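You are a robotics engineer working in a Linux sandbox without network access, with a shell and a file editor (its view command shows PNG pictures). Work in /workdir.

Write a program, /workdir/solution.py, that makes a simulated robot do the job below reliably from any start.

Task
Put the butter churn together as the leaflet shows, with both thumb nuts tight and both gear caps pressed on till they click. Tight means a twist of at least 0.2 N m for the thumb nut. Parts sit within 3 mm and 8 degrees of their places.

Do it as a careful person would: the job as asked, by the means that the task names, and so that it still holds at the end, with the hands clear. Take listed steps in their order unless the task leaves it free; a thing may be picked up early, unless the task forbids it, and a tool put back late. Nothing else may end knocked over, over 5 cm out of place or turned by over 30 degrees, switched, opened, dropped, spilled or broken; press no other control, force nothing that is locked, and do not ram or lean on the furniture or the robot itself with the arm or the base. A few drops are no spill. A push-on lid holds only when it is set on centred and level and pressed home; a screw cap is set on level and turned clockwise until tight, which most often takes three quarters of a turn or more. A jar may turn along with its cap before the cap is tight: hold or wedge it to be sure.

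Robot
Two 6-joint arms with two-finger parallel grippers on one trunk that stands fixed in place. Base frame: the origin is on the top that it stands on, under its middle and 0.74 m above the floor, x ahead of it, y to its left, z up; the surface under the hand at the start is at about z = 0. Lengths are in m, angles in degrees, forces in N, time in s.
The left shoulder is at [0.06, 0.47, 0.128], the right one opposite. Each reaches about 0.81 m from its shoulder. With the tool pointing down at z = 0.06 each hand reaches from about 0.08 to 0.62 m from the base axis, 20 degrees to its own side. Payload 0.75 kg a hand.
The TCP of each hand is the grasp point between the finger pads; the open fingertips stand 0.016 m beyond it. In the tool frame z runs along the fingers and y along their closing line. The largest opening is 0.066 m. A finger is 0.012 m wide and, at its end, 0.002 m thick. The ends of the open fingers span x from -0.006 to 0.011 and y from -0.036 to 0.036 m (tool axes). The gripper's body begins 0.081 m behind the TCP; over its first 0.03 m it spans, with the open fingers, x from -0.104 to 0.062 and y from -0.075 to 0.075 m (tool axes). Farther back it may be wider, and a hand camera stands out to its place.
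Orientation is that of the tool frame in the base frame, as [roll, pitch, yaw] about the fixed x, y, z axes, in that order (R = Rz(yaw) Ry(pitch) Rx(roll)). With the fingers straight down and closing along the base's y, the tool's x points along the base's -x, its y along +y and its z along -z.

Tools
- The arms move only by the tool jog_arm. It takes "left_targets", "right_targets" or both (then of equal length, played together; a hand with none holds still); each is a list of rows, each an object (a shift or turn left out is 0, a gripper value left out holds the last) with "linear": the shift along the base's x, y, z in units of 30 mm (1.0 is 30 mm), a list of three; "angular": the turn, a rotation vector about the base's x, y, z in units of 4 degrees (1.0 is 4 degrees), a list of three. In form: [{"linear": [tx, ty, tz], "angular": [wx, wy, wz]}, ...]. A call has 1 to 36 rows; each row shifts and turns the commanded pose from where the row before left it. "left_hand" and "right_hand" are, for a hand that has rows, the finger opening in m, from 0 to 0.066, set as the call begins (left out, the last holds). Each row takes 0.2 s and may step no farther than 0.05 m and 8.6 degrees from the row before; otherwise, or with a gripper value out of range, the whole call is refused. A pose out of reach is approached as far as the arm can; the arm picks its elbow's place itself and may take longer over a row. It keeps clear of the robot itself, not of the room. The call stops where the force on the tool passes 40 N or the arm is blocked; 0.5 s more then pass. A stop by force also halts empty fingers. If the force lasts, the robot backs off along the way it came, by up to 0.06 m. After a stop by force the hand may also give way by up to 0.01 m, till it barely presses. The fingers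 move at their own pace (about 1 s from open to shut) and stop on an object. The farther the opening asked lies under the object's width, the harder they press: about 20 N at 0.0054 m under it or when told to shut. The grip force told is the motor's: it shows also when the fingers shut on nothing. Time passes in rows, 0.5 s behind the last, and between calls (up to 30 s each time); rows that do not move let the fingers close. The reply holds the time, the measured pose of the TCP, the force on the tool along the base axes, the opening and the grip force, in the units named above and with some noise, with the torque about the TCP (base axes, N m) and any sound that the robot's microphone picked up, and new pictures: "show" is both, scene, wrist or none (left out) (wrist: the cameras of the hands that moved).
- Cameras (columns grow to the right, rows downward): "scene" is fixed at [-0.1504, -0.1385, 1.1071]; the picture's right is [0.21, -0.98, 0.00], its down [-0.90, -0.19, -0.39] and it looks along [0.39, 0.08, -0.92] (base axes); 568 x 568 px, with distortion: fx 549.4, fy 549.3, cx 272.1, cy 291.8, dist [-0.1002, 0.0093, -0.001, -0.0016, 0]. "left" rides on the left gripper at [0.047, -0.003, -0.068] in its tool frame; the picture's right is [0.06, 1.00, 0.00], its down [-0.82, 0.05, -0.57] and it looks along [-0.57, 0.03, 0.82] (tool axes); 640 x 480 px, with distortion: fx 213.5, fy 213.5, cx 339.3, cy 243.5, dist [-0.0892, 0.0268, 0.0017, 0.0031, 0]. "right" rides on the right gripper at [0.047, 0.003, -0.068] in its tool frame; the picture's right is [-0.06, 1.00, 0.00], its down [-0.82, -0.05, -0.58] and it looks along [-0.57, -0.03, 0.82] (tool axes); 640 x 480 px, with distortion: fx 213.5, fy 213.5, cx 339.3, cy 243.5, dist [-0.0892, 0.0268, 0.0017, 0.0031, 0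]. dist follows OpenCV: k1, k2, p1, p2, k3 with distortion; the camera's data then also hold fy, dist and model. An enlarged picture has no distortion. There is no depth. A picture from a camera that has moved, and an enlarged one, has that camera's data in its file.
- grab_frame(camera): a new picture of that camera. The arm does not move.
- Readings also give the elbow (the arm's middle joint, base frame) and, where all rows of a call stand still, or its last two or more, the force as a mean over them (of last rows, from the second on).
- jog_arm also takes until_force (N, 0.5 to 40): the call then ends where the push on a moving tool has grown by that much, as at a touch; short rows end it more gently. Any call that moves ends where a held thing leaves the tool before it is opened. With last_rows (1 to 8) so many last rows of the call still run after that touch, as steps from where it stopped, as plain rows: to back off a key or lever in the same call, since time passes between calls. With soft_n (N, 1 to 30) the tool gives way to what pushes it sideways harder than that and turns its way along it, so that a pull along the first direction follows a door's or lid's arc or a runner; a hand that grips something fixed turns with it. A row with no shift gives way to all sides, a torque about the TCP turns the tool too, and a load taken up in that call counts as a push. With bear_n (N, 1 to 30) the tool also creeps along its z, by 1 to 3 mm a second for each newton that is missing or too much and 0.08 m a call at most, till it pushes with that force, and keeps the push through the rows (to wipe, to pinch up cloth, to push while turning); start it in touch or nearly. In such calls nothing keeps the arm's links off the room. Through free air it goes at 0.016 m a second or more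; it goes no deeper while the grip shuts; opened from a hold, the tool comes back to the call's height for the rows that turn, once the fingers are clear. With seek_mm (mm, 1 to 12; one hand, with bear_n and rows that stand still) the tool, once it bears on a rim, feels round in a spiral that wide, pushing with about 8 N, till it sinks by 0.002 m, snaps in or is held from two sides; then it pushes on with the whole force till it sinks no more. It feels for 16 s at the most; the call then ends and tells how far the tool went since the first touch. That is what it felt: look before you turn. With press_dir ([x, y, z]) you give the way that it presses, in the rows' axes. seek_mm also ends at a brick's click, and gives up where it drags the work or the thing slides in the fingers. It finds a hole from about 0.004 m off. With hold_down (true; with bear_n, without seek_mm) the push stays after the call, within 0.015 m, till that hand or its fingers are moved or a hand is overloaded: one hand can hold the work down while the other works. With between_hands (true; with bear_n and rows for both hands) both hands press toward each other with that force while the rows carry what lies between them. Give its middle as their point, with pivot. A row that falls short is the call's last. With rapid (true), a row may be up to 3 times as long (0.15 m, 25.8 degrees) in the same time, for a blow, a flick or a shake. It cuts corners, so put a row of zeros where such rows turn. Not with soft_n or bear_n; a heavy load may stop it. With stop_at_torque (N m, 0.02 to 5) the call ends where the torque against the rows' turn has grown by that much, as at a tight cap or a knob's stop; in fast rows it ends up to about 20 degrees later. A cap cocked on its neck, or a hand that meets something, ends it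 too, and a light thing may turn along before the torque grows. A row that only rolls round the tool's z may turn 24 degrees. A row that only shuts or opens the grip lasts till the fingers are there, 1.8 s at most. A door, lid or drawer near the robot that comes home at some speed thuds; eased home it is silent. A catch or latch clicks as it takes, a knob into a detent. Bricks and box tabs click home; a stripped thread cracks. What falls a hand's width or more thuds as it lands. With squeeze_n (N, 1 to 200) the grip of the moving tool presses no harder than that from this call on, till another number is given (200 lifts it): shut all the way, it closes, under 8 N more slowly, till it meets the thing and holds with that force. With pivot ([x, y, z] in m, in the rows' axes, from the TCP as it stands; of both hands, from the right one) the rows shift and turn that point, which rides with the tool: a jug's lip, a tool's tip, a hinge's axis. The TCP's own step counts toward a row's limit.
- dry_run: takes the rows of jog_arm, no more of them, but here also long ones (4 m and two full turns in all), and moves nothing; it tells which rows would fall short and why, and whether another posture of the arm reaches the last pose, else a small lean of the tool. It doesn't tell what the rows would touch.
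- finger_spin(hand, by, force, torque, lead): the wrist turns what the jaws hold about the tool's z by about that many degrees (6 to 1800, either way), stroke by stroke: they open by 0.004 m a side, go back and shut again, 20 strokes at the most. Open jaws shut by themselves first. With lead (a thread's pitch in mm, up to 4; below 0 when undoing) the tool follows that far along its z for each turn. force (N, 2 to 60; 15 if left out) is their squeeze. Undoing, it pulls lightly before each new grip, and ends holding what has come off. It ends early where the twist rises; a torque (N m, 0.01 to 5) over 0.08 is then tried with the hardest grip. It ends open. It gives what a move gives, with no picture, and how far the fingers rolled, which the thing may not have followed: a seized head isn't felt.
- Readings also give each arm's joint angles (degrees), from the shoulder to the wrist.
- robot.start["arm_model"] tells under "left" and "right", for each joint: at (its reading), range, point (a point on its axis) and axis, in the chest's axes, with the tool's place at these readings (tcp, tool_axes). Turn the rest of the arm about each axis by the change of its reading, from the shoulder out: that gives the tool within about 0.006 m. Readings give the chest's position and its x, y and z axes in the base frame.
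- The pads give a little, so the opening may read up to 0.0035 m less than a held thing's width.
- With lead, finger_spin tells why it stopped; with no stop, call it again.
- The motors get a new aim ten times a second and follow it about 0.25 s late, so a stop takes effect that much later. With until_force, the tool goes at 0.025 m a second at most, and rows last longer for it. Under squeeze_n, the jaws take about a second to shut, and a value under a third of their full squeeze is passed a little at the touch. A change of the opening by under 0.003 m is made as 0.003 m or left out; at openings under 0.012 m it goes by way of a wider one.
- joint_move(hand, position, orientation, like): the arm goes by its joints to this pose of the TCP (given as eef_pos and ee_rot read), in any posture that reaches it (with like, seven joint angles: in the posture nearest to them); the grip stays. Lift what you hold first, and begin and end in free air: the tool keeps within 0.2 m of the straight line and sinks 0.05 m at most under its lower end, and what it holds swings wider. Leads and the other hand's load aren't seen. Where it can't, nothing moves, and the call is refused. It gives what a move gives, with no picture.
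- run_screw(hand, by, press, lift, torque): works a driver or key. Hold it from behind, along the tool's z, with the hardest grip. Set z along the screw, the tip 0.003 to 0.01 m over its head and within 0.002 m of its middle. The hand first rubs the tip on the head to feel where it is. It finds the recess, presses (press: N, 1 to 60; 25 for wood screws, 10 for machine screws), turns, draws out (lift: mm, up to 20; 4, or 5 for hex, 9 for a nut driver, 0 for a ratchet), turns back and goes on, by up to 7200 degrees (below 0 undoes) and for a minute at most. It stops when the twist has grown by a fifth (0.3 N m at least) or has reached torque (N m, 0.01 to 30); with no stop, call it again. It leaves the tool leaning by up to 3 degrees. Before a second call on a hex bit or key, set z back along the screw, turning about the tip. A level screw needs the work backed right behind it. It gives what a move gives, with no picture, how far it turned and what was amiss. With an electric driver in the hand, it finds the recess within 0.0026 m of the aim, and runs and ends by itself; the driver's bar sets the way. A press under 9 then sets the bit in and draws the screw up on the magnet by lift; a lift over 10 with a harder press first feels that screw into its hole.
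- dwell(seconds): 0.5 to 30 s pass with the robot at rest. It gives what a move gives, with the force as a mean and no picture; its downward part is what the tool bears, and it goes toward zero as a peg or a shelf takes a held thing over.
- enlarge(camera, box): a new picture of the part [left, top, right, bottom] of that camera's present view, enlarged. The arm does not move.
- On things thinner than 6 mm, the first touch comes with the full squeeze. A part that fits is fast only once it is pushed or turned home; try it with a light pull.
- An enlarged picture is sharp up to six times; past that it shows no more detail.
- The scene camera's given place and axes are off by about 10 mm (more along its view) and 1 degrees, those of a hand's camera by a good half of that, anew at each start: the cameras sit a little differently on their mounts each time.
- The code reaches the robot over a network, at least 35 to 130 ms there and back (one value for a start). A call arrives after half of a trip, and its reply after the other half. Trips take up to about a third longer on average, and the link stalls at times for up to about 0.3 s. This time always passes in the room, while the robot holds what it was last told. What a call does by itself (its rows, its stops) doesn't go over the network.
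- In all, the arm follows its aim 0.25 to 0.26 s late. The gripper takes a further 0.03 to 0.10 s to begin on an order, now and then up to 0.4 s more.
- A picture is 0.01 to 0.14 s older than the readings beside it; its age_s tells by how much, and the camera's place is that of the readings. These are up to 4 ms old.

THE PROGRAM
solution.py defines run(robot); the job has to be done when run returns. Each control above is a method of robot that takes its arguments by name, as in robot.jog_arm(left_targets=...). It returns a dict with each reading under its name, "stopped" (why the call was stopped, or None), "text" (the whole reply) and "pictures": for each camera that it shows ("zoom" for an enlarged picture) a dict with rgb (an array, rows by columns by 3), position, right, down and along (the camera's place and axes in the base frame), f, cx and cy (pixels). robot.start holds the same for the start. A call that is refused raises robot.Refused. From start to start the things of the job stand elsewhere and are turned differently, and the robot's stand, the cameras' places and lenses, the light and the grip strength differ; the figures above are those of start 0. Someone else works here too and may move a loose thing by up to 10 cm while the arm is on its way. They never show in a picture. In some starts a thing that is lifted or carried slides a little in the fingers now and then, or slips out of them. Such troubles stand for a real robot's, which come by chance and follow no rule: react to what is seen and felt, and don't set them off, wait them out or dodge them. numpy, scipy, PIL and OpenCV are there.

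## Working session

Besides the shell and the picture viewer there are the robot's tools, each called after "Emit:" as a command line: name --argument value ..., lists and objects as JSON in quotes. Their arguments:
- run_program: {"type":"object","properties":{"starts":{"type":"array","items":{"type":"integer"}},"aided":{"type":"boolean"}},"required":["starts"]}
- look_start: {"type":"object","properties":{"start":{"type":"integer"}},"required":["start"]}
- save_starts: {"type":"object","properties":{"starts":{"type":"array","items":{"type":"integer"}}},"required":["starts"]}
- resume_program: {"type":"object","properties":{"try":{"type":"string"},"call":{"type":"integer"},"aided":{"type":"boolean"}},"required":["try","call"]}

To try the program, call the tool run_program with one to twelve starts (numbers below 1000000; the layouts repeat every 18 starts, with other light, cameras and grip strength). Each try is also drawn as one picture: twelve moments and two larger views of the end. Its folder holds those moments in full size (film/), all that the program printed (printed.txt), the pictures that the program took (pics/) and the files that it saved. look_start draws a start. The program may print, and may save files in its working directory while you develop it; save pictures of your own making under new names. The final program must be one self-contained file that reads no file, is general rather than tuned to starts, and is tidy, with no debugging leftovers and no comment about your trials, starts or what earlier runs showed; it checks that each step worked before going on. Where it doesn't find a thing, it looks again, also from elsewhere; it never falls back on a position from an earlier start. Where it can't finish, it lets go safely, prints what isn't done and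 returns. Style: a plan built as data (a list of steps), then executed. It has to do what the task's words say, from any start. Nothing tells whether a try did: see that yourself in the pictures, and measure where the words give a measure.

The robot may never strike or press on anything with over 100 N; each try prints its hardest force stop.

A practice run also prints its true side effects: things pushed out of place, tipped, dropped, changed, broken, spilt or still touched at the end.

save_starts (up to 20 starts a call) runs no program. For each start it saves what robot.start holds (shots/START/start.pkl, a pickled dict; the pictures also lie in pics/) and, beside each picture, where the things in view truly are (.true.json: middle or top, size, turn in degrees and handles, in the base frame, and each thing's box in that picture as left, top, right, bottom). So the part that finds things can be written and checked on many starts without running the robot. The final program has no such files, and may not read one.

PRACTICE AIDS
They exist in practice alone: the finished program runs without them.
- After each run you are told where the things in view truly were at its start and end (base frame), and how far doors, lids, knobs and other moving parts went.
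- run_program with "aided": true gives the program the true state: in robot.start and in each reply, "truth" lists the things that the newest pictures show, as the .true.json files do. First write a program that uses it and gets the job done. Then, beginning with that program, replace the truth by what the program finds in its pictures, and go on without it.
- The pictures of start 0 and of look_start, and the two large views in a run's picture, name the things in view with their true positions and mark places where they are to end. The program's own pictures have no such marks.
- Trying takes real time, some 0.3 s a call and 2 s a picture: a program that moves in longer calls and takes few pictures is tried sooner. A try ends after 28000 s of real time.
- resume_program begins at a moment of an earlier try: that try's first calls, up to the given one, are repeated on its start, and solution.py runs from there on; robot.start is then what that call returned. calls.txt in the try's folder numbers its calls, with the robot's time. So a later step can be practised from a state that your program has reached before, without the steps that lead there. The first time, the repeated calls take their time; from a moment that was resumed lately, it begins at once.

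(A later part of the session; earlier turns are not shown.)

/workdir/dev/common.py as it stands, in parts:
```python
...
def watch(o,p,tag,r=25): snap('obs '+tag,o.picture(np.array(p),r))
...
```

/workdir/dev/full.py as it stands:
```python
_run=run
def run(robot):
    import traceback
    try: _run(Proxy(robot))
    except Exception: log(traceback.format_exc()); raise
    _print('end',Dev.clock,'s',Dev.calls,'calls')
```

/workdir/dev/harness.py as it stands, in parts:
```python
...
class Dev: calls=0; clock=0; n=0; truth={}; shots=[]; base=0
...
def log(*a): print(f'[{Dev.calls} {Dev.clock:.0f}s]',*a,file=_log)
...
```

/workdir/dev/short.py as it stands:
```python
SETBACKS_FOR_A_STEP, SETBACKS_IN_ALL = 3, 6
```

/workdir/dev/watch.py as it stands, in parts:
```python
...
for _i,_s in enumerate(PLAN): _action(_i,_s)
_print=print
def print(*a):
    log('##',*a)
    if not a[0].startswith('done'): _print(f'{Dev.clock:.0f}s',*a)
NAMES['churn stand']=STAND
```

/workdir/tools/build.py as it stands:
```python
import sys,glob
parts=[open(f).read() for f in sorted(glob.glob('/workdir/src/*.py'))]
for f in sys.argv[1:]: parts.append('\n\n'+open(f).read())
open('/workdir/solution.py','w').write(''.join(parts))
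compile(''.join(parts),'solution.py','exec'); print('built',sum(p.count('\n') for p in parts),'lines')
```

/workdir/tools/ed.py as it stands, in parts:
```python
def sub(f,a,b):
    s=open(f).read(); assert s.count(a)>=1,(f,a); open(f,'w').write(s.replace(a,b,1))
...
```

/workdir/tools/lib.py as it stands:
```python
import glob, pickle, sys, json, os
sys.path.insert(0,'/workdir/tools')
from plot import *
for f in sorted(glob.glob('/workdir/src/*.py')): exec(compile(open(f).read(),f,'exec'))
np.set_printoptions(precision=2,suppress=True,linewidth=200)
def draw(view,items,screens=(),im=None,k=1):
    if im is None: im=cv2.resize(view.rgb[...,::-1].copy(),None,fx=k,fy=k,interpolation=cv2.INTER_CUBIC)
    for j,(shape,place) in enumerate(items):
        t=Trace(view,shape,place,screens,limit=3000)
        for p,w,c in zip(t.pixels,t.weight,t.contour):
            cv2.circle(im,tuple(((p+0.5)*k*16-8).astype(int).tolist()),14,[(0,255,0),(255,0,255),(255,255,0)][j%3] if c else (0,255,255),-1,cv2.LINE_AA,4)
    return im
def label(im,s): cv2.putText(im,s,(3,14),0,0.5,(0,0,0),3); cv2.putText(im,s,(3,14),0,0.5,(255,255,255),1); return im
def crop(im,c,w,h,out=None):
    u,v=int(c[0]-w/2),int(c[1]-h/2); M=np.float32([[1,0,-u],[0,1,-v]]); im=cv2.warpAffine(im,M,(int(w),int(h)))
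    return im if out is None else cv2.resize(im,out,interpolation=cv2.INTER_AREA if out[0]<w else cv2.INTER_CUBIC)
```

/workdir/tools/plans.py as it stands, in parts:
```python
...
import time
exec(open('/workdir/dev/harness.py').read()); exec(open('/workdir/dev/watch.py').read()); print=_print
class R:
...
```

Emit:
run_program --starts '[0,1,2,3,4,7,12,14]' --aided true

```text
start 0: the program crashed; ended at 8 s after 3 calls; force stops 0; side effects: none; picture: runs/019_start0/film.png
truly, at the start (base frame, m): churn stand middle [0.27, 0.002, 0.072], turned -81.0 degrees; dasher shaft middle [0.363, 0.37, 0.081], turned -90.0 degrees; churn paddle middle [0.228, 0.348, 0.023], turned -90.0 degrees; churn paddle middle [0.243, 0.194, 0.023], turned -140.0 degrees; paddle spacer middle [0.148, 0.175, 0.007], turned 23.0 degrees; churn lid middle [0.373, -0.265, 0.031], turned -90.0 degrees; shaft bushing middle [0.149, 0.253, 0.008], turned -172.0 degrees; small gear middle [0.287, -0.478, 0.006], turned -156.0 degrees; crank wheel middle [0.126, -0.208, 0.029], turned 130.0 degrees; gear cap middle [0.405, 0.142, 0.007], turned -63.0 degrees; thumb nut middle [0.107, -0.344, 0.007], turned 23.0 degrees; gear cap middle [0.395, 0.432, 0.007], turned 152.0 degrees; thumb nut middle [0.232, -0.181, 0.019], turned -153.0 degrees; dasher board middle [0.288, 0.285, 0.018], turned -90.0 degrees; churn leaflet middle [0.558, 0.012, 0.133], turned -90.0 degrees; lid board middle [0.308, -0.265, 0.006], turned -90.0 degrees
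truly, at the end (base frame, m): churn stand middle [0.27, 0.002, 0.072], turned -81.0 degrees; dasher shaft middle [0.363, 0.37, 0.081], turned -90.0 degrees; churn paddle middle [0.228, 0.348, 0.023], turned -90.0 degrees; churn paddle middle [0.243, 0.194, 0.023], turned -140.0 degrees; paddle spacer middle [0.148, 0.175, 0.007], turned 23.0 degrees; churn lid middle [0.373, -0.265, 0.031], turned -90.0 degrees; shaft bushing middle [0.149, 0.253, 0.008], turned -172.0 degrees; small gear middle [0.287, -0.478, 0.006], turned -156.0 degrees; crank wheel middle [0.126, -0.208, 0.029], turned 130.0 degrees; gear cap middle [0.405, 0.142, 0.007], turned -63.0 degrees; thumb nut middle [0.107, -0.344, 0.007], turned 23.0 degrees; gear cap middle [0.395, 0.432, 0.007], turned 152.0 degrees; thumb nut middle [0.232, -0.181, 0.019], turned -153.0 degrees; blue t-shirt middle [0.288, -0.616, 0.028], its own corners (two of the hem, then the upper outer ends) [[0.225, -0.598, 0.002], [0.254, -0.685, 0.002], [0.284, -0.712, 0.001], [0.244, -0.534, 0.001]], the middle of its top edge [0.388, -0.637, 0.002], 20% lying open; napkin middle [0.333, 0.66, 0.022], its own corners [[0.331, 0.554, 0.001], [0.273, 0.622, 0.001], [0.399, 0.739, 0.001], [0.357, 0.665, 0.043]], 23% lying open; sachet middle [0.088, -0.62, 0.011], turned -90.0 degrees
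Traceback (most recent call last):
  File "solution.py", line 2279, in run
    try: _run(Proxy(robot))
         ~~~~^^^^^^^^^^^^^^
  File "solution.py", line 2110, in run
    survey(scene, [seat.kind for seat in {later.seat for later in steps} - {*scene.seated}])
    ~~~~~~^^^^^^^^^^^^^^^^^^^^^^^^^^^^^^^^^^^^^^^^^^^^^^^^^^^^^^^^^^^^^^^^^^^^^^^^^^^^^^^^^^
  File "solution.py", line 1510, in survey
    views = look_around(scene)
  File "solution.py", line 1321, in look_around
    locate_camera(arm)
    ~~~~~~~~~~~~~^^^^^
  File "solution.py", line 2194, in g
    t=time.process_time(); r=f(*a,**k); after(r,time.process_time()-t,*a,**k); return r
                                        ~~~~~^^^^^^^^^^^^^^^^^^^^^^^^^^^^^^^^
  File "solution.py", line 2247, in <lambda>
    _wrap('locate_camera',lambda r,t,arm: log('  fingers',arm.name,round(arm.mount_score,2)))
                                          ~~~^^^^^^^^^^^^^^^^^^^^^^^^^^^^^^^^^^^^^^^^^^^^^^^
  File "solution.py", line 2140, in log
    def log(*a): print(f'[{Dev.calls} {Dev.clock:.0f}s]',*a,file=_log)
                 ~~~~~^^^^^^^^^^^^^^^^^^^^^^^^^^^^^^^^^^^^^^^^^^^^^^^^
TypeError: print() got an unexpected keyword argument 'file'

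During handling of the above exception, another exception occurred:

Traceback (most recent call last):
  File "solution.py", line 2280, in run
    except Exception: log(traceback.format_exc()); raise
                      ~~~^^^^^^^^^^^^^^^^^^^^^^^^
  File "solution.py", line 2140, in log
    def log(*a): print(f'[{Dev.calls} {Dev.clock:.0f}s]',*a,file=_log)
                 ~~~~~^^^^^^^^^^^^^^^^^^^^^^^^^^^^^^^^^^^^^^^^^^^^^^^^
TypeError: print() got an unexpected keyword argument 'file'

start 1: the program crashed; ended at 9 s after 3 calls; force stops 0; side effects: none; picture: runs/019_start1/film.png
truly, at the start (base frame, m): churn stand middle [0.325, -0.051, 0.072], turned -86.0 degrees; dasher shaft middle [0.413, 0.32, 0.081], turned -90.0 degrees; churn paddle middle [0.278, 0.298, 0.023], turned -90.0 degrees; churn paddle middle [0.205, 0.177, 0.02], turned 67.0 degrees; paddle spacer middle [0.328, 0.094, 0.012], turned 2.0 degrees; churn lid middle [0.419, -0.336, 0.031], turned -89.0 degrees; shaft bushing middle [0.387, 0.246, 0.02], turned 159.0 degrees; small gear middle [0.451, -0.054, 0.006], turned 40.0 degrees; crank wheel middle [0.219, -0.491, 0.031], turned -148.0 degrees; gear cap middle [0.477, 0.396, 0.007], turned 162.0 degrees; thumb nut middle [0.34, -0.215, 0.019], turned 81.0 degrees; gear cap middle [0.452, 0.269, 0.019], turned 93.0 degrees; thumb nut middle [0.36, -0.484, 0.007], turned 39.0 degrees; dasher board middle [0.338, 0.235, 0.018], turned -90.0 degrees; churn leaflet middle [0.621, -0.059, 0.133], turned -92.0 degrees; lid board middle [0.355, -0.338, 0.006], turned -89.0 degrees
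truly, at the end (base frame, m): churn stand middle [0.325, -0.051, 0.072], turned -86.0 degrees; dasher shaft middle [0.413, 0.32, 0.081], turned -90.0 degrees; churn paddle middle [0.278, 0.298, 0.023], turned -90.0 degrees; churn paddle middle [0.205, 0.177, 0.02], turned 67.0 degrees; paddle spacer middle [0.328, 0.094, 0.012], turned 2.0 degrees; churn lid middle [0.419, -0.336, 0.031], turned -89.0 degrees; shaft bushing middle [0.387, 0.246, 0.02], turned 159.0 degrees; small gear middle [0.451, -0.054, 0.006], turned 40.0 degrees; crank wheel middle [0.219, -0.491, 0.031], turned -148.0 degrees; gear cap middle [0.477, 0.396, 0.007], turned 162.0 degrees; thumb nut middle [0.34, -0.215, 0.019], turned 81.0 degrees; gear cap middle [0.452, 0.269, 0.019], turned 93.0 degrees; thumb nut middle [0.36, -0.484, 0.007], turned 39.0 degrees; napkin middle [0.383, 0.61, 0.022], its own corners [[0.381, 0.504, 0.001], [0.323, 0.572, 0.001], [0.449, 0.689, 0.001], [0.407, 0.615, 0.043]], 23% lying open; blue t-shirt middle [0.338, -0.666, 0.028], its own corners (two of the hem, then the upper outer ends) [[0.275, -0.648, 0.002], [0.304, -0.735, 0.002], [0.334, -0.762, 0.001], [0.294, -0.584, 0.001]], the middle of its top edge [0.438, -0.687, 0.002], 20% lying open; sachet middle [0.138, -0.67, 0.011], turned -90.0 degrees
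Traceback (most recent call last):
  File "solution.py", line 2279, in run
    try: _run(Proxy(robot))
         ~~~~^^^^^^^^^^^^^^
  File "solution.py", line 2110, in run
    survey(scene, [seat.kind for seat in {later.seat for later in steps} - {*scene.seated}])
    ~~~~~~^^^^^^^^^^^^^^^^^^^^^^^^^^^^^^^^^^^^^^^^^^^^^^^^^^^^^^^^^^^^^^^^^^^^^^^^^^^^^^^^^^
  File "solution.py", line 1510, in survey
    views = look_around(scene)
  File "solution.py", line 1321, in look_around
    locate_camera(arm)
    ~~~~~~~~~~~~~^^^^^
  File "solution.py", line 2194, in g
    t=time.process_time(); r=f(*a,**k); after(r,time.process_time()-t,*a,**k); return r
                                        ~~~~~^^^^^^^^^^^^^^^^^^^^^^^^^^^^^^^^
  File "solution.py", line 2247, in <lambda>
    _wrap('locate_camera',lambda r,t,arm: log('  fingers',arm.name,round(arm.mount_score,2)))
                                          ~~~^^^^^^^^^^^^^^^^^^^^^^^^^^^^^^^^^^^^^^^^^^^^^^^
  File "solution.py", line 2140, in log
    def log(*a): print(f'[{Dev.calls} {Dev.clock:.0f}s]',*a,file=_log)
                 ~~~~~^^^^^^^^^^^^^^^^^^^^^^^^^^^^^^^^^^^^^^^^^^^^^^^^
TypeError: print() got an unexpected keyword argument 'file'

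During handling of the above exception, another exception occurred:

Traceback (most recent call last):
  File "solution.py", line 2280, in run
    except Exception: log(traceback.format_exc()); raise
                      ~~~^^^^^^^^^^^^^^^^^^^^^^^^
  File "solution.py", line 2140, in log
    def log(*a): print(f'[{Dev.calls} {Dev.clock:.0f}s]',*a,file=_log)
                 ~~~~~^^^^^^^^^^^^^^^^^^^^^^^^^^^^^^^^^^^^^^^^^^^^^^^^
TypeError: print() got an unexpected keyword argument 'file'

start 2: the program crashed; ended at 8 s after 3 calls; force stops 0; side effects: none; picture: runs/019_start2/film.png
truly, at the start (base frame, m): churn stand middle [0.325, -0.052, 0.072], turned -80.0 degrees; dasher shaft middle [0.388, 0.329, 0.081], turned -86.0 degrees; churn paddle middle [0.255, 0.298, 0.023], turned -86.0 degrees; churn paddle middle [0.223, 0.167, 0.023], turned 169.0 degrees; paddle spacer middle [0.34, 0.283, 0.019], turned -43.0 degrees; churn lid middle [0.423, -0.315, 0.031], turned -90.0 degrees; shaft bushing middle [0.369, 0.193, 0.02], turned 130.0 degrees; small gear middle [0.234, -0.5, 0.006], turned -171.0 degrees; crank wheel middle [0.242, -0.251, 0.035], turned -112.0 degrees; gear cap middle [0.429, 0.148, 0.019], turned 97.0 degrees; thumb nut middle [0.166, -0.151, 0.007], turned 124.0 degrees; gear cap middle [0.472, 0.355, 0.008], turned -92.0 degrees; thumb nut middle [0.207, -0.435, 0.01], turned -135.0 degrees; dasher board middle [0.319, 0.24, 0.018], turned -86.0 degrees; lid board middle [0.358, -0.315, 0.006], turned -90.0 degrees; churn leaflet middle [0.626, -0.017, 0.133], turned -91.0 degrees
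truly, at the end (base frame, m): churn stand middle [0.325, -0.052, 0.072], turned -80.0 degrees; dasher shaft middle [0.388, 0.329, 0.081], turned -86.0 degrees; churn paddle middle [0.255, 0.298, 0.023], turned -86.0 degrees; churn paddle middle [0.223, 0.167, 0.023], turned 169.0 degrees; paddle spacer middle [0.34, 0.283, 0.019], turned -43.0 degrees; churn lid middle [0.423, -0.315, 0.031], turned -90.0 degrees; shaft bushing middle [0.369, 0.193, 0.02], turned 130.0 degrees; small gear middle [0.234, -0.5, 0.006], turned -171.0 degrees; crank wheel middle [0.242, -0.251, 0.035], turned -112.0 degrees; gear cap middle [0.429, 0.148, 0.019], turned 97.0 degrees; thumb nut middle [0.166, -0.151, 0.007], turned 124.0 degrees; gear cap middle [0.472, 0.355, 0.008], turned -92.0 degrees; thumb nut middle [0.207, -0.435, 0.01], turned -135.0 degrees; blue t-shirt middle [0.338, -0.666, 0.028], its own corners (two of the hem, then the upper outer ends) [[0.275, -0.648, 0.002], [0.304, -0.735, 0.002], [0.334, -0.762, 0.001], [0.294, -0.584, 0.001]], the middle of its top edge [0.438, -0.687, 0.002], 20% lying open; napkin middle [0.383, 0.61, 0.022], its own corners [[0.381, 0.504, 0.001], [0.323, 0.572, 0.001], [0.449, 0.689, 0.001], [0.407, 0.615, 0.043]], 23% lying open; sachet middle [0.138, -0.67, 0.011], turned -90.0 degrees
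Traceback (most recent call last):
  File "solution.py", line 2279, in run
    try: _run(Proxy(robot))
         ~~~~^^^^^^^^^^^^^^
  File "solution.py", line 2110, in run
    survey(scene, [seat.kind for seat in {later.seat for later in steps} - {*scene.seated}])
    ~~~~~~^^^^^^^^^^^^^^^^^^^^^^^^^^^^^^^^^^^^^^^^^^^^^^^^^^^^^^^^^^^^^^^^^^^^^^^^^^^^^^^^^^
  File "solution.py", line 1510, in survey
    views = look_around(scene)
  File "solution.py", line 1321, in look_around
    locate_camera(arm)
    ~~~~~~~~~~~~~^^^^^
  File "solution.py", line 2194, in g
    t=time.process_time(); r=f(*a,**k); after(r,time.process_time()-t,*a,**k); return r
                                        ~~~~~^^^^^^^^^^^^^^^^^^^^^^^^^^^^^^^^
  File "solution.py", line 2247, in <lambda>
    _wrap('locate_camera',lambda r,t,arm: log('  fingers',arm.name,round(arm.mount_score,2)))
                                          ~~~^^^^^^^^^^^^^^^^^^^^^^^^^^^^^^^^^^^^^^^^^^^^^^^
  File "solution.py", line 2140, in log
    def log(*a): print(f'[{Dev.calls} {Dev.clock:.0f}s]',*a,file=_log)
                 ~~~~~^^^^^^^^^^^^^^^^^^^^^^^^^^^^^^^^^^^^^^^^^^^^^^^^
TypeError: print() got an unexpected keyword argument 'file'

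During handling of the above exception, another exception occurred:

Traceback (most recent call last):
  File "solution.py", line 2280, in run
    except Exception: log(traceback.format_exc()); raise
                      ~~~^^^^^^^^^^^^^^^^^^^^^^^^
  File "solution.py", line 2140, in log
    def log(*a): print(f'[{Dev.calls} {Dev.clock:.0f}s]',*a,file=_log)
                 ~~~~~^^^^^^^^^^^^^^^^^^^^^^^^^^^^^^^^^^^^^^^^^^^^^^^^
TypeError: print() got an unexpected keyword argument 'file'

start 3: the program crashed; ended at 8 s after 3 calls; force stops 0; side effects: none; picture: runs/019_start3/film.png
truly, at the start (base frame, m): churn stand middle [0.332, -0.002, 0.072], turned -94.0 degrees; dasher shaft middle [0.407, 0.367, 0.081], turned -93.0 degrees; churn paddle middle [0.271, 0.351, 0.023], turned -93.0 degrees; churn paddle middle [0.197, 0.21, 0.022], turned 96.0 degrees; paddle spacer middle [0.321, 0.241, 0.019], turned 100.0 degrees; churn lid middle [0.425, -0.364, 0.031], turned 111.0 degrees; shaft bushing middle [0.364, 0.194, 0.02], turned -93.0 degrees; small gear middle [0.252, -0.287, 0.018], turned 141.0 degrees; crank wheel middle [0.147, -0.244, 0.029], turned -115.0 degrees; gear cap middle [0.459, 0.338, 0.007], turned 91.0 degrees; thumb nut middle [0.256, -0.221, 0.019], turned -105.0 degrees; gear cap middle [0.376, 0.459, 0.008], turned 171.0 degrees; thumb nut middle [0.301, -0.431, 0.01], turned -166.0 degrees; dasher board middle [0.328, 0.285, 0.018], turned -93.0 degrees; churn leaflet middle [0.605, 0.016, 0.133], turned -88.0 degrees; lid board middle [0.333, -0.286, 0.006], turned -84.0 degrees
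truly, at the end (base frame, m): churn stand middle [0.332, -0.002, 0.072], turned -94.0 degrees; dasher shaft middle [0.407, 0.367, 0.081], turned -93.0 degrees; churn paddle middle [0.271, 0.351, 0.023], turned -93.0 degrees; churn paddle middle [0.197, 0.21, 0.022], turned 96.0 degrees; paddle spacer middle [0.321, 0.241, 0.019], turned 100.0 degrees; churn lid middle [0.425, -0.364, 0.031], turned 111.0 degrees; shaft bushing middle [0.364, 0.194, 0.02], turned -93.0 degrees; small gear middle [0.252, -0.287, 0.018], turned 141.0 degrees; crank wheel middle [0.147, -0.244, 0.029], turned -115.0 degrees; gear cap middle [0.459, 0.338, 0.007], turned 91.0 degrees; thumb nut middle [0.256, -0.221, 0.019], turned -105.0 degrees; gear cap middle [0.376, 0.459, 0.008], turned 171.0 degrees; thumb nut middle [0.301, -0.431, 0.01], turned -166.0 degrees; blue t-shirt middle [0.338, -0.616, 0.028], its own corners (two of the hem, then the upper outer ends) [[0.275, -0.598, 0.002], [0.304, -0.685, 0.002], [0.334, -0.712, 0.001], [0.294, -0.534, 0.001]], the middle of its top edge [0.438, -0.637, 0.002], 20% lying open; sachet middle [0.138, -0.62, 0.011], turned -90.0 degrees; napkin middle [0.383, 0.66, 0.022], its own corners [[0.382, 0.554, 0.001], [0.323, 0.622, 0.001], [0.45, 0.739, 0.001], [0.407, 0.665, 0.043]], 23% lying open
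Traceback (most recent call last):
  File "solution.py", line 2279, in run
    try: _run(Proxy(robot))
         ~~~~^^^^^^^^^^^^^^
  File "solution.py", line 2110, in run
    survey(scene, [seat.kind for seat in {later.seat for later in steps} - {*scene.seated}])
    ~~~~~~^^^^^^^^^^^^^^^^^^^^^^^^^^^^^^^^^^^^^^^^^^^^^^^^^^^^^^^^^^^^^^^^^^^^^^^^^^^^^^^^^^
  File "solution.py", line 1510, in survey
    views = look_around(scene)
  File "solution.py", line 1321, in look_around
    locate_camera(arm)
    ~~~~~~~~~~~~~^^^^^
  File "solution.py", line 2194, in g
    t=time.process_time(); r=f(*a,**k); after(r,time.process_time()-t,*a,**k); return r
                                        ~~~~~^^^^^^^^^^^^^^^^^^^^^^^^^^^^^^^^
  File "solution.py", line 2247, in <lambda>
    _wrap('locate_camera',lambda r,t,arm: log('  fingers',arm.name,round(arm.mount_score,2)))
                                          ~~~^^^^^^^^^^^^^^^^^^^^^^^^^^^^^^^^^^^^^^^^^^^^^^^
  File "solution.py", line 2140, in log
    def log(*a): print(f'[{Dev.calls} {Dev.clock:.0f}s]',*a,file=_log)
                 ~~~~~^^^^^^^^^^^^^^^^^^^^^^^^^^^^^^^^^^^^^^^^^^^^^^^^
TypeError: print() got an unexpected keyword argument 'file'

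During handling of the above exception, another exception occurred:

Traceback (most recent call last):
  File "solution.py", line 2280, in run
    except Exception: log(traceback.format_exc()); raise
                      ~~~^^^^^^^^^^^^^^^^^^^^^^^^
  File "solution.py", line 2140, in log
    def log(*a): print(f'[{Dev.calls} {Dev.clock:.0f}s]',*a,file=_log)
                 ~~~~~^^^^^^^^^^^^^^^^^^^^^^^^^^^^^^^^^^^^^^^^^^^^^^^^
TypeError: print() got an unexpected keyword argument 'file'

start 4: the program crashed; ended at 9 s after 3 calls; force stops 0; side effects: none; picture: runs/019_start4/film.png
truly, at the start (base frame, m): churn stand middle [0.318, -0.14, 0.072], turned -90.0 degrees; dasher shaft middle [0.401, 0.234, 0.081], turned -85.0 degrees; churn paddle middle [0.269, 0.199, 0.023], turned -85.0 degrees; churn paddle middle [0.17, 0.056, 0.011], turned 62.0 degrees; paddle spacer middle [0.2, -0.037, 0.007], turned 8.0 degrees; churn lid middle [0.423, -0.415, 0.031], turned -90.0 degrees; shaft bushing middle [0.348, 0.245, 0.02], turned 37.0 degrees; small gear middle [0.385, -0.574, 0.006], turned 126.0 degrees; crank wheel middle [0.275, -0.306, 0.035], turned -96.0 degrees; gear cap middle [0.403, 0.187, 0.019], turned -126.0 degrees; thumb nut middle [0.209, -0.487, 0.012], turned 111.0 degrees; gear cap middle [0.448, -0.059, 0.007], turned -178.0 degrees; thumb nut middle [0.318, -0.407, 0.019], turned -49.0 degrees; dasher board middle [0.335, 0.142, 0.018], turned -85.0 degrees; churn leaflet middle [0.626, -0.165, 0.133], turned -90.0 degrees; lid board middle [0.358, -0.415, 0.006], turned -90.0 degrees
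truly, at the end (base frame, m): churn stand middle [0.318, -0.14, 0.072], turned -90.0 degrees; dasher shaft middle [0.401, 0.234, 0.081], turned -85.0 degrees; churn paddle middle [0.269, 0.199, 0.023], turned -85.0 degrees; churn paddle middle [0.17, 0.056, 0.011], turned 62.0 degrees; paddle spacer middle [0.2, -0.037, 0.007], turned 8.0 degrees; churn lid middle [0.423, -0.415, 0.031], turned -90.0 degrees; shaft bushing middle [0.348, 0.245, 0.02], turned 37.0 degrees; small gear middle [0.385, -0.574, 0.006], turned 126.0 degrees; crank wheel middle [0.275, -0.306, 0.035], turned -96.0 degrees; gear cap middle [0.403, 0.187, 0.019], turned -126.0 degrees; thumb nut middle [0.209, -0.487, 0.012], turned 111.0 degrees; gear cap middle [0.448, -0.059, 0.007], turned -178.0 degrees; thumb nut middle [0.318, -0.407, 0.019], turned -49.0 degrees; napkin middle [0.383, 0.51, 0.022], its own corners [[0.382, 0.404, 0.001], [0.323, 0.472, 0.001], [0.449, 0.589, 0.001], [0.407, 0.515, 0.043]], 23% lying open; lid board middle [0.358, -0.415, 0.006], turned -90.0 degrees; blue t-shirt middle [0.338, -0.766, 0.028], its own corners (two of the hem, then the upper outer ends) [[0.275, -0.748, 0.002], [0.304, -0.835, 0.002], [0.334, -0.862, 0.001], [0.294, -0.684, 0.001]], the middle of its top edge [0.438, -0.787, 0.002], 20% lying open
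Traceback (most recent call last):
  File "solution.py", line 2279, in run
    try: _run(Proxy(robot))
         ~~~~^^^^^^^^^^^^^^
  File "solution.py", line 2110, in run
    survey(scene, [seat.kind for seat in {later.seat for later in steps} - {*scene.seated}])
    ~~~~~~^^^^^^^^^^^^^^^^^^^^^^^^^^^^^^^^^^^^^^^^^^^^^^^^^^^^^^^^^^^^^^^^^^^^^^^^^^^^^^^^^^
  File "solution.py", line 1510, in survey
    views = look_around(scene)
  File "solution.py", line 1321, in look_around
    locate_camera(arm)
    ~~~~~~~~~~~~~^^^^^
  File "solution.py", line 2194, in g
    t=time.process_time(); r=f(*a,**k); after(r,time.process_time()-t,*a,**k); return r
                                        ~~~~~^^^^^^^^^^^^^^^^^^^^^^^^^^^^^^^^
  File "solution.py", line 2247, in <lambda>
    _wrap('locate_camera',lambda r,t,arm: log('  fingers',arm.name,round(arm.mount_score,2)))
                                          ~~~^^^^^^^^^^^^^^^^^^^^^^^^^^^^^^^^^^^^^^^^^^^^^^^
  File "solution.py", line 2140, in log
    def log(*a): print(f'[{Dev.calls} {Dev.clock:.0f}s]',*a,file=_log)
                 ~~~~~^^^^^^^^^^^^^^^^^^^^^^^^^^^^^^^^^^^^^^^^^^^^^^^^
TypeError: print() got an unexpected keyword argument 'file'

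During handling of the above exception, another exception occurred:

Traceback (most recent call last):
  File "solution.py", line 2280, in run
    except Exception: log(traceback.format_exc()); raise
                      ~~~^^^^^^^^^^^^^^^^^^^^^^^^
  File "solution.py", line 2140, in log
    def log(*a): print(f'[{Dev.calls} {Dev.clock:.0f}s]',*a,file=_log)
                 ~~~~~^^^^^^^^^^^^^^^^^^^^^^^^^^^^^^^^^^^^^^^^^^^^^^^^
TypeError: print() got an unexpected keyword argument 'file'

start 7: the program crashed; ended at 8 s after 3 calls; force stops 0; side effects: none; picture: runs/019_start7/film.png
truly, at the start (base frame, m): churn stand middle [0.313, -0.148, 0.072], turned -91.0 degrees; dasher shaft middle [0.413, 0.22, 0.081], turned -90.0 degrees; churn paddle middle [0.278, 0.198, 0.023], turned -90.0 degrees; churn paddle middle [0.338, 0.041, 0.023], turned 177.0 degrees; paddle spacer middle [0.187, 0.193, 0.007], turned 43.0 degrees; churn lid middle [0.457, -0.492, 0.031], turned -115.0 degrees; shaft bushing middle [0.372, 0.179, 0.02], turned -21.0 degrees; small gear middle [0.195, -0.597, 0.006], turned -81.0 degrees; crank wheel middle [0.281, -0.429, 0.035], turned -17.0 degrees; gear cap middle [0.483, -0.071, 0.007], turned 122.0 degrees; thumb nut middle [0.315, -0.277, 0.013], turned -127.0 degrees; gear cap middle [0.482, -0.035, 0.007], turned 163.0 degrees; thumb nut middle [0.186, -0.318, 0.007], turned 76.0 degrees; dasher board middle [0.338, 0.135, 0.018], turned -90.0 degrees; churn leaflet middle [0.618, -0.135, 0.133], turned -90.0 degrees; lid board middle [0.358, -0.415, 0.006], turned -90.0 degrees
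truly, at the end (base frame, m): churn stand middle [0.313, -0.148, 0.072], turned -91.0 degrees; dasher shaft middle [0.413, 0.22, 0.081], turned -90.0 degrees; churn paddle middle [0.278, 0.198, 0.023], turned -90.0 degrees; churn paddle middle [0.338, 0.041, 0.023], turned 177.0 degrees; paddle spacer middle [0.187, 0.193, 0.007], turned 43.0 degrees; churn lid middle [0.457, -0.492, 0.031], turned -115.0 degrees; shaft bushing middle [0.372, 0.179, 0.02], turned -21.0 degrees; small gear middle [0.195, -0.597, 0.006], turned -81.0 degrees; crank wheel middle [0.281, -0.429, 0.035], turned -17.0 degrees; gear cap middle [0.483, -0.071, 0.007], turned 122.0 degrees; thumb nut middle [0.315, -0.277, 0.013], turned -127.0 degrees; gear cap middle [0.482, -0.035, 0.007], turned 163.0 degrees; thumb nut middle [0.186, -0.318, 0.007], turned 76.0 degrees; napkin middle [0.383, 0.51, 0.022], its own corners [[0.382, 0.404, 0.001], [0.323, 0.472, 0.001], [0.449, 0.589, 0.001], [0.407, 0.515, 0.043]], 23% lying open; lid board middle [0.358, -0.415, 0.006], turned -90.0 degrees; blue t-shirt middle [0.338, -0.766, 0.028], its own corners (two of the hem, then the upper outer ends) [[0.275, -0.748, 0.002], [0.304, -0.835, 0.002], [0.334, -0.862, 0.001], [0.294, -0.684, 0.001]], the middle of its top edge [0.438, -0.787, 0.002], 20% lying open
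Traceback (most recent call last):
  File "solution.py", line 2279, in run
    try: _run(Proxy(robot))
         ~~~~^^^^^^^^^^^^^^
  File "solution.py", line 2110, in run
    survey(scene, [seat.kind for seat in {later.seat for later in steps} - {*scene.seated}])
    ~~~~~~^^^^^^^^^^^^^^^^^^^^^^^^^^^^^^^^^^^^^^^^^^^^^^^^^^^^^^^^^^^^^^^^^^^^^^^^^^^^^^^^^^
  File "solution.py", line 1510, in survey
    views = look_around(scene)
  File "solution.py", line 1321, in look_around
    locate_camera(arm)
    ~~~~~~~~~~~~~^^^^^
  File "solution.py", line 2194, in g
    t=time.process_time(); r=f(*a,**k); after(r,time.process_time()-t,*a,**k); return r
                                        ~~~~~^^^^^^^^^^^^^^^^^^^^^^^^^^^^^^^^
  File "solution.py", line 2247, in <lambda>
    _wrap('locate_camera',lambda r,t,arm: log('  fingers',arm.name,round(arm.mount_score,2)))
                                          ~~~^^^^^^^^^^^^^^^^^^^^^^^^^^^^^^^^^^^^^^^^^^^^^^^
  File "solution.py", line 2140, in log
    def log(*a): print(f'[{Dev.calls} {Dev.clock:.0f}s]',*a,file=_log)
                 ~~~~~^^^^^^^^^^^^^^^^^^^^^^^^^^^^^^^^^^^^^^^^^^^^^^^^
TypeError: print() got an unexpected keyword argument 'file'

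During handling of the above exception, another exception occurred:

Traceback (most recent call last):
  File "solution.py", line 2280, in run
    except Exception: log(traceback.format_exc()); raise
                      ~~~^^^^^^^^^^^^^^^^^^^^^^^^
  File "solution.py", line 2140, in log
    def log(*a): print(f'[{Dev.calls} {Dev.clock:.0f}s]',*a,file=_log)
                 ~~~~~^^^^^^^^^^^^^^^^^^^^^^^^^^^^^^^^^^^^^^^^^^^^^^^^
TypeError: print() got an unexpected keyword argument 'file'

start 12: the program crashed; ended at 8 s after 3 calls; force stops 0; side effects: none; picture: runs/019_start12/film.png
truly, at the start (base frame, m): churn stand middle [0.268, 0.01, 0.072], turned -90.0 degrees; dasher shaft middle [0.347, 0.372, 0.081], turned -84.0 degrees; churn paddle middle [0.215, 0.338, 0.023], turned -84.0 degrees; churn paddle middle [0.308, 0.204, 0.023], turned -148.0 degrees; paddle spacer middle [0.113, 0.211, 0.007], turned -170.0 degrees; churn lid middle [0.354, -0.211, 0.031], turned 92.0 degrees; shaft bushing middle [0.16, 0.095, 0.008], turned -112.0 degrees; small gear middle [0.327, -0.472, 0.006], turned 38.0 degrees; crank wheel middle [0.11, -0.162, 0.023], turned 125.0 degrees; gear cap middle [0.378, 0.303, 0.019], turned 143.0 degrees; thumb nut middle [0.228, -0.384, 0.019], turned 91.0 degrees; gear cap middle [0.376, 0.055, 0.007], turned -112.0 degrees; thumb nut middle [0.255, -0.315, 0.019], turned 108.0 degrees; dasher board middle [0.281, 0.281, 0.018], turned -84.0 degrees; lid board middle [0.298, -0.256, 0.006], turned -87.0 degrees; churn leaflet middle [0.568, 0.002, 0.133], turned -91.0 degrees
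truly, at the end (base frame, m): churn stand middle [0.268, 0.01, 0.072], turned -90.0 degrees; dasher shaft middle [0.347, 0.372, 0.081], turned -84.0 degrees; churn paddle middle [0.215, 0.338, 0.023], turned -84.0 degrees; churn paddle middle [0.308, 0.204, 0.023], turned -148.0 degrees; paddle spacer middle [0.113, 0.211, 0.007], turned -170.0 degrees; churn lid middle [0.354, -0.211, 0.031], turned 92.0 degrees; shaft bushing middle [0.16, 0.095, 0.008], turned -112.0 degrees; small gear middle [0.327, -0.472, 0.006], turned 38.0 degrees; crank wheel middle [0.11, -0.162, 0.023], turned 125.0 degrees; gear cap middle [0.378, 0.303, 0.019], turned 143.0 degrees; thumb nut middle [0.228, -0.384, 0.019], turned 91.0 degrees; gear cap middle [0.376, 0.055, 0.007], turned -112.0 degrees; thumb nut middle [0.255, -0.315, 0.019], turned 108.0 degrees; blue t-shirt middle [0.288, -0.616, 0.028], its own corners (two of the hem, then the upper outer ends) [[0.225, -0.598, 0.002], [0.254, -0.685, 0.002], [0.284, -0.712, 0.001], [0.244, -0.534, 0.001]], the middle of its top edge [0.388, -0.637, 0.002], 20% lying open; napkin middle [0.333, 0.66, 0.022], its own corners [[0.332, 0.554, 0.001], [0.273, 0.622, 0.001], [0.4, 0.739, 0.001], [0.357, 0.665, 0.043]], 23% lying open; sachet middle [0.088, -0.62, 0.011], turned -90.0 degrees
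Traceback (most recent call last):
  File "solution.py", line 2279, in run
    try: _run(Proxy(robot))
         ~~~~^^^^^^^^^^^^^^
  File "solution.py", line 2110, in run
    survey(scene, [seat.kind for seat in {later.seat for later in steps} - {*scene.seated}])
    ~~~~~~^^^^^^^^^^^^^^^^^^^^^^^^^^^^^^^^^^^^^^^^^^^^^^^^^^^^^^^^^^^^^^^^^^^^^^^^^^^^^^^^^^
  File "solution.py", line 1510, in survey
    views = look_around(scene)
  File "solution.py", line 1321, in look_around
    locate_camera(arm)
    ~~~~~~~~~~~~~^^^^^
  File "solution.py", line 2194, in g
    t=time.process_time(); r=f(*a,**k); after(r,time.process_time()-t,*a,**k); return r
                                        ~~~~~^^^^^^^^^^^^^^^^^^^^^^^^^^^^^^^^
  File "solution.py", line 2247, in <lambda>
    _wrap('locate_camera',lambda r,t,arm: log('  fingers',arm.name,round(arm.mount_score,2)))
                                          ~~~^^^^^^^^^^^^^^^^^^^^^^^^^^^^^^^^^^^^^^^^^^^^^^^
  File "solution.py", line 2140, in log
    def log(*a): print(f'[{Dev.calls} {Dev.clock:.0f}s]',*a,file=_log)
                 ~~~~~^^^^^^^^^^^^^^^^^^^^^^^^^^^^^^^^^^^^^^^^^^^^^^^^
TypeError: print() got an unexpected keyword argument 'file'

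During handling of the above exception, another exception occurred:

Traceback (most recent call last):
  File "solution.py", line 2280, in run
    except Exception: log(traceback.format_exc()); raise
                      ~~~^^^^^^^^^^^^^^^^^^^^^^^^
  File "solution.py", line 2140, in log
    def log(*a): print(f'[{Dev.calls} {Dev.clock:.0f}s]',*a,file=_log)
                 ~~~~~^^^^^^^^^^^^^^^^^^^^^^^^^^^^^^^^^^^^^^^^^^^^^^^^
TypeError: print() got an unexpected keyword argument 'file'

start 14: the program crashed; ended at 5 s after 3 calls; force stops 0; side effects: none; picture: runs/019_start14/film.png
truly, at the start (base frame, m): churn stand middle [0.318, -0.24, 0.072], turned -90.0 degrees; dasher shaft middle [0.394, 0.112, 0.081], turned -88.0 degrees; churn paddle middle [0.26, 0.086, 0.023], turned -88.0 degrees; churn paddle middle [0.21, -0.048, 0.023], turned 97.0 degrees; paddle spacer middle [0.211, -0.183, 0.007], turned -24.0 degrees; churn lid middle [0.423, -0.515, 0.031], turned -90.0 degrees; shaft bushing middle [0.368, -0.021, 0.02], turned 169.0 degrees; small gear middle [0.426, -0.376, 0.014], turned -51.0 degrees; crank wheel middle [0.156, -0.624, 0.023], turned 61.0 degrees; gear cap middle [0.49, 0.038, 0.007], turned 97.0 degrees; thumb nut middle [0.257, -0.545, 0.019], turned 160.0 degrees; gear cap middle [0.43, -0.139, 0.007], turned 170.0 degrees; thumb nut middle [0.192, -0.349, 0.007], turned -104.0 degrees; napkin middle [0.383, 0.41, 0.022], its own corners [[0.382, 0.304, 0.001], [0.323, 0.372, 0.001], [0.45, 0.489, 0.001], [0.407, 0.415, 0.043]], 23% lying open; lid board middle [0.358, -0.515, 0.006], turned -90.0 degrees; churn leaflet middle [0.603, -0.24, 0.133], turned -90.0 degrees
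truly, at the end (base frame, m): churn stand middle [0.318, -0.24, 0.072], turned -90.0 degrees; dasher shaft middle [0.394, 0.112, 0.081], turned -88.0 degrees; churn paddle middle [0.26, 0.086, 0.023], turned -88.0 degrees; churn paddle middle [0.21, -0.048, 0.023], turned 97.0 degrees; paddle spacer middle [0.211, -0.183, 0.007], turned -24.0 degrees; churn lid middle [0.423, -0.515, 0.031], turned -90.0 degrees; shaft bushing middle [0.368, -0.021, 0.02], turned 169.0 degrees; small gear middle [0.426, -0.376, 0.014], turned -51.0 degrees; crank wheel middle [0.156, -0.624, 0.023], turned 61.0 degrees; gear cap middle [0.49, 0.038, 0.007], turned 97.0 degrees; thumb nut middle [0.257, -0.545, 0.019], turned 160.0 degrees; gear cap middle [0.43, -0.139, 0.007], turned 170.0 degrees; thumb nut middle [0.192, -0.349, 0.007], turned -104.0 degrees; lid board middle [0.358, -0.515, 0.006], turned -90.0 degrees; napkin middle [0.383, 0.41, 0.022], its own corners [[0.382, 0.304, 0.001], [0.323, 0.372, 0.001], [0.45, 0.489, 0.001], [0.407, 0.415, 0.043]], 23% lying open; blue t-shirt middle [0.338, -0.866, 0.028], its own corners (two of the hem, then the upper outer ends) [[0.275, -0.848, 0.002], [0.304, -0.935, 0.002], [0.334, -0.962, 0.001], [0.294, -0.784, 0.001]], the middle of its top edge [0.438, -0.887, 0.002], 20% lying open
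Traceback (most recent call last):
  File "solution.py", line 2279, in run
    try: _run(Proxy(robot))
         ~~~~^^^^^^^^^^^^^^
  File "solution.py", line 2110, in run
    survey(scene, [seat.kind for seat in {later.seat for later in steps} - {*scene.seated}])
    ~~~~~~^^^^^^^^^^^^^^^^^^^^^^^^^^^^^^^^^^^^^^^^^^^^^^^^^^^^^^^^^^^^^^^^^^^^^^^^^^^^^^^^^^
  File "solution.py", line 1510, in survey
    views = look_around(scene)
  File "solution.py", line 1321, in look_around
    locate_camera(arm)
    ~~~~~~~~~~~~~^^^^^
  File "solution.py", line 2194, in g
    t=time.process_time(); r=f(*a,**k); after(r,time.process_time()-t,*a,**k); return r
                                        ~~~~~^^^^^^^^^^^^^^^^^^^^^^^^^^^^^^^^
  File "solution.py", line 2247, in <lambda>
    _wrap('locate_camera',lambda r,t,arm: log('  fingers',arm.name,round(arm.mount_score,2)))
                                          ~~~^^^^^^^^^^^^^^^^^^^^^^^^^^^^^^^^^^^^^^^^^^^^^^^
  File "solution.py", line 2140, in log
    def log(*a): print(f'[{Dev.calls} {Dev.clock:.0f}s]',*a,file=_log)
                 ~~~~~^^^^^^^^^^^^^^^^^^^^^^^^^^^^^^^^^^^^^^^^^^^^^^^^
TypeError: print() got an unexpected keyword argument 'file'

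During handling of the above exception, another exception occurred:

Traceback (most recent call last):
  File "solution.py", line 2280, in run
    except Exception: log(traceback.format_exc()); raise
                      ~~~^^^^^^^^^^^^^^^^^^^^^^^^
  File "solution.py", line 2140, in log
    def log(*a): print(f'[{Dev.calls} {Dev.clock:.0f}s]',*a,file=_log)
                 ~~~~~^^^^^^^^^^^^^^^^^^^^^^^^^^^^^^^^^^^^^^^^^^^^^^^^
TypeError: print() got an unexpected keyword argument 'file'
```

```bash
cd /workdir && python3 - <<'EOF'
exec(open('/workdir/tools/ed.py').read())
sub('dev/harness.py',"def log(*a): print(f'[{Dev.calls} {Dev.clock:.0f}s]',*a,file=_log)","_print=print\ndef log(*a): _print(f'[{Dev.calls} {Dev.clock:.0f}s]',*a,file=_log)")
sub('dev/watch.py',"_print=print\n","")
EOF
cat tools/ed.py; cat tools/plans.py | head -30; ls tools; cat tools/fake.py | head -40
```

```text
def sub(f,a,b):
    s=open(f).read(); assert s.count(a)>=1,(f,a); open(f,'w').write(s.replace(a,b,1))
def span(f,a,b,new):
    s=open(f).read(); i=s.index(a); j=s.index(b,i) if b else len(s); open(f,'w').write(s[:i]+new+s[j:])
# offline: what the planner does in each layout (truth places, nominal arms)
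exec(open('/workdir/tools/lib.py').read())
import time
exec(open('/workdir/dev/harness.py').read()); exec(open('/workdir/dev/watch.py').read()); print=_print
class R:
    def dry_run(s,**k): return {'text':''}
def layout(s):
    r=R(); r.start=pickle.load(open(f'/workdir/shots/{s}/start.pkl','rb')); T=json.load(open(f'/workdir/shots/{s}/pics/000_scene.true.json')); T=T if isinstance(T,list) else T['things']
    scene=Scene(r); scene.boards={t['name']:true_place(t) for t in T if t['name'] in BOARDS}
    for t in T:
        if t['name']=='churn stand': scene.things.insert(0,Thing(STAND,true_place(t),fitted=True))
        elif t['name'] in NAMES: scene.things.append(Thing(NAMES[t['name']],true_place(t)))
        if t['name']=='churn leaflet': scene.clutter=placed(true_place(t)@turn(Z,90)@shift(-96),LEAFLET_BALLS)
    for t in scene.things:
        if t.kind not in (STAND,SHAFT): t.place[2,3]=scene.ground(t.place[None,:3,3])[0]
    return scene
def play(scene,seat,th):
    for _ in range(4):
        way=Planner(scene,th).plan(seat)
        if way.arm is None: break
        th.place=way.end
        if angle_between(th.place[:3,2],Z)<45: th.place=pose(np.r_[th.middle[:2],apply(th.place,th.kind.hull.corners)[:,2].min()])@turn(Z,heading(th.place))
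        if way.direct: break
    p=seat.place(scene); th.place=pose(p[:3,3],way.end if way.arm else p); th.fitted=True; scene.seated[seat]=th
if __name__=='__main__':
  for s in map(int,sys.argv[1:]):
    scene=layout(s); print('layout',s,scene.things[0].place[:2,3])
    for seat in dict.fromkeys(SEATS):
        if scene.loose(seat.kind): play(scene,seat,scene.loose(seat.kind)[0])
b1.py
build.py
bundle.py
det.py
ed.py
fake.py
lib.py
mock.py
models0.py
mont.py
plans.py
plot.py
raw.py
replay.py
surv.py
# crude fake robot to catch exceptions before a real run
import pickle,sys,numpy as np,importlib.util,os
from scipy.spatial.transform import Rotation as Ro
class Fake:
    class Refused(Exception): pass
        D=pickle.load(open(path,'rb')); s.start=D['start']; s.D=D; s.st={k:v for k,v in s.start.items()}; s.n=0
        s.mount={n:np.linalg.inv(s.T(n))@s.C(s.start['pictures'][n]) for n in ('left','right')}; s.i={'left':0,'right':0}
    def T(s,n): T=np.eye(4); T[:3,3]=s.st[n+'_eef_pos']; T[:3,:3]=Ro.from_euler('xyz',s.st[n+'_ee_rot'],degrees=True).as_matrix(); return T
    def C(s,p): T=np.eye(4); T[:3,3]=p['position']; T[:3,:3]=np.c_[p['right'],p['down'],p['along']]; return T
    def rep(s,**k): s.n+=1; return {**s.st,'text':'','stopped':None,'pictures':{},**k}
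    def jog_arm(s,**k):
        for n in ('left','right'):
            T=s.T(n)
            for r in k.get(n+'_targets',[]):
                assert np.linalg.norm(r['linear'])*30<=50 and np.linalg.norm(r['angular'])*4<=8.6,r
                T[:3,3]+=np.array(r['linear'])*.03; T[:3,:3]=Ro.from_rotvec(np.radians(r['angular'])*4).as_matrix()@T[:3,:3]
            s.st[n+'_eef_pos']=list(T[:3,3]); s.st[n+'_ee_rot']=list(Ro.from_matrix(T[:3,:3]).as_euler('xyz',degrees=True))
            if n+'_hand' in k: s.st[n+'_opening']=k[n+'_hand']
        return s.rep()
    def pic(s,n,p):
        if n=='scene': return s.start['pictures']['scene']
        C=s.T(n)@s.mount[n]; return {**p,'position':C[:3,3],'right':C[:3,0],'down':C[:3,1],'along':C[:3,2]}
    def grab_frame(s,camera):
        if camera=='scene': return s.rep(pictures={camera:s.pic(camera,None)})
        L=[d for d in s.D['out'] if d['hand']==camera and d['tag']=='raw']; p=L[s.i[camera]%6]['pic']; s.i[camera]+=1
        return s.rep(pictures={camera:p if s.i[camera]<=6 else s.pic(camera,p)})
    def enlarge(s,camera,box): return s.rep(pictures={'zoom':s.pic(camera,[d for d in s.D['out'] if d['hand']==camera.replace('scene','left') and d['tag']=='finger'][0]['pic'])})
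    def dry_run(s,**k): return s.rep(text='every row is in reach')
    def __getattr__(s,n): return lambda **k: s.rep()
os.makedirs('/tmp/fake_start0',exist_ok=True); os.chdir('/tmp/fake_start0')
spec=importlib.util.spec_from_file_location('sol','/workdir/solution.py'); m=importlib.util.module_from_spec(spec); sys.modules['sol']=m; spec.loader.exec_module(m)
r=Fake(f'/workdir/runs/009_start{sys.argv[1] if len(sys.argv)>1 else 0}/survey.pkl'); m.run(r); print('calls',r.n)
```

```bash
cd /workdir && python3 tools/build.py dev/harness.py dev/watch.py dev/short.py dev/full.py && sed -i "s#^spec=importlib.*#import runpy; G=runpy.run_path('/workdir/solution.py')#; s#; m.run(r);#; G['run'](r);#" tools/fake.py && timeout 500 python3 tools/fake.py 0 2>&1 | tail -20; head -c 3000 /tmp/fake_start0/log.txt; ls /tmp/fake_start0
```

```text
built 2281 lines
0s setback (stand the shaft in the jar's bearing): the boards are not to be seen
0s setback (stand the shaft in the jar's bearing): the boards are not to be seen
0s not done: stand the shaft in the jar's bearing
0s not done: slide a paddle onto the shaft
0s not done: slide the spacer onto the shaft
0s not done: slide the other paddle onto the shaft
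0s not done: set the lid onto the posts
0s not done: set a thumb nut onto the left post
0s not done: tighten the left thumb nut
0s not done: set the other thumb nut onto the right post
0s not done: tighten the right thumb nut
0s not done: slide the bushing into the lid
0s not done: set the crank wheel onto the lid's axle
0s not done: set the small gear onto the shaft
0s not done: set a gear cap onto the shaft
0s not done: press the shaft's cap home
0s not done: set the other gear cap onto the axle
0s not done: press the axle's cap home
end 0.0 s 94 calls
calls 94
[3 0s]   fingers left 0.95
[18 0s]   fingers right 0.95
[33 0s]   calib 0.57 [array([-0.2, -0.3, -0.2, -1.1, -1.1, -1.7]), array([-0.5, -0. ,  0. , -0.1, -0.7,  1.7])] 2s
[33 0s]   fit find_stand stand s=0.13 n=1449 d= [228.   17.2  -2.1  -0.    0.  -71.9] at [ 362.5 -194.4   -2.1] yaw -126 tilt 0.0
[33 0s] ## setback (stand the shaft in the jar's bearing): the stand is not to be seen
[63 0s]   calib 0.21 [array([ 1.2, -0.3, -0.4,  2.2, -1.4, -3.5]), array([ 0.1, -0.9, -0.9,  1.7,  0.2, -1.2])] 2s
[63 0s] ## setback (stand the shaft in the jar's bearing): the boards are not to be seen
[93 0s]   calib 0.07 [array([ 0.1, -0.1, -0.3, -2.3, -1. , -1.8]), array([-0.2, -0. , -0. , -0.4, -0.1,  0.8])] 2s
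[93 0s] ## setback (stand the shaft in the jar's bearing): the boards are not to be seen
[94 0s] ## not done: stand the shaft in the jar's bearing
[94 0s] ## not done: slide a paddle onto the shaft
[94 0s] ## not done: slide the spacer onto the shaft
[94 0s] ## not done: slide the other paddle onto the shaft
[94 0s] ## not done: set the lid onto the posts
[94 0s] ## not done: set a thumb nut onto the left post
[94 0s] ## not done: tighten the left thumb nut
[94 0s] ## not done: set the other thumb nut onto the right post
[94 0s] ## not done: tighten the right thumb nut
[94 0s] ## not done: slide the bushing into the lid
[94 0s] ## not done: set the crank wheel onto the lid's axle
[94 0s] ## not done: set the small gear onto the shaft
[94 0s] ## not done: set a gear cap onto the shaft
[94 0s] ## not done: press the shaft's cap home
[94 0s] ## not done: set the other gear cap onto the axle
[94 0s] ## not done: press the axle's cap home
dbg
log.txt
state_shaft.pkl
state_survey.pkl
state_z22.pkl
state_z44.pkl
state_z58.pkl
survey1.pkl
```

```bash
cd /workdir && python3 - <<'EOF'
exec(open('/workdir/tools/ed.py').read())
sub('dev/watch.py',"if not a[0].startswith('done'): _print(f'{Dev.clock:.0f}s',*a)","if a[0].startswith('not done'): Dev.nd=getattr(Dev,'nd',0)+1\n    if not a[0].startswith('done') and getattr(Dev,'nd',0)<2: _print(f'{Dev.clock:.0f}s',*a)")
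sub('dev/full.py',"except Exception: log(traceback.format_exc()); raise","except Exception as e: log(traceback.format_exc()); _print('CRASH',repr(e))")
EOF
python3 tools/build.py dev/harness.py dev/watch.py dev/short.py dev/full.py
```

```text
built 2282 lines
```

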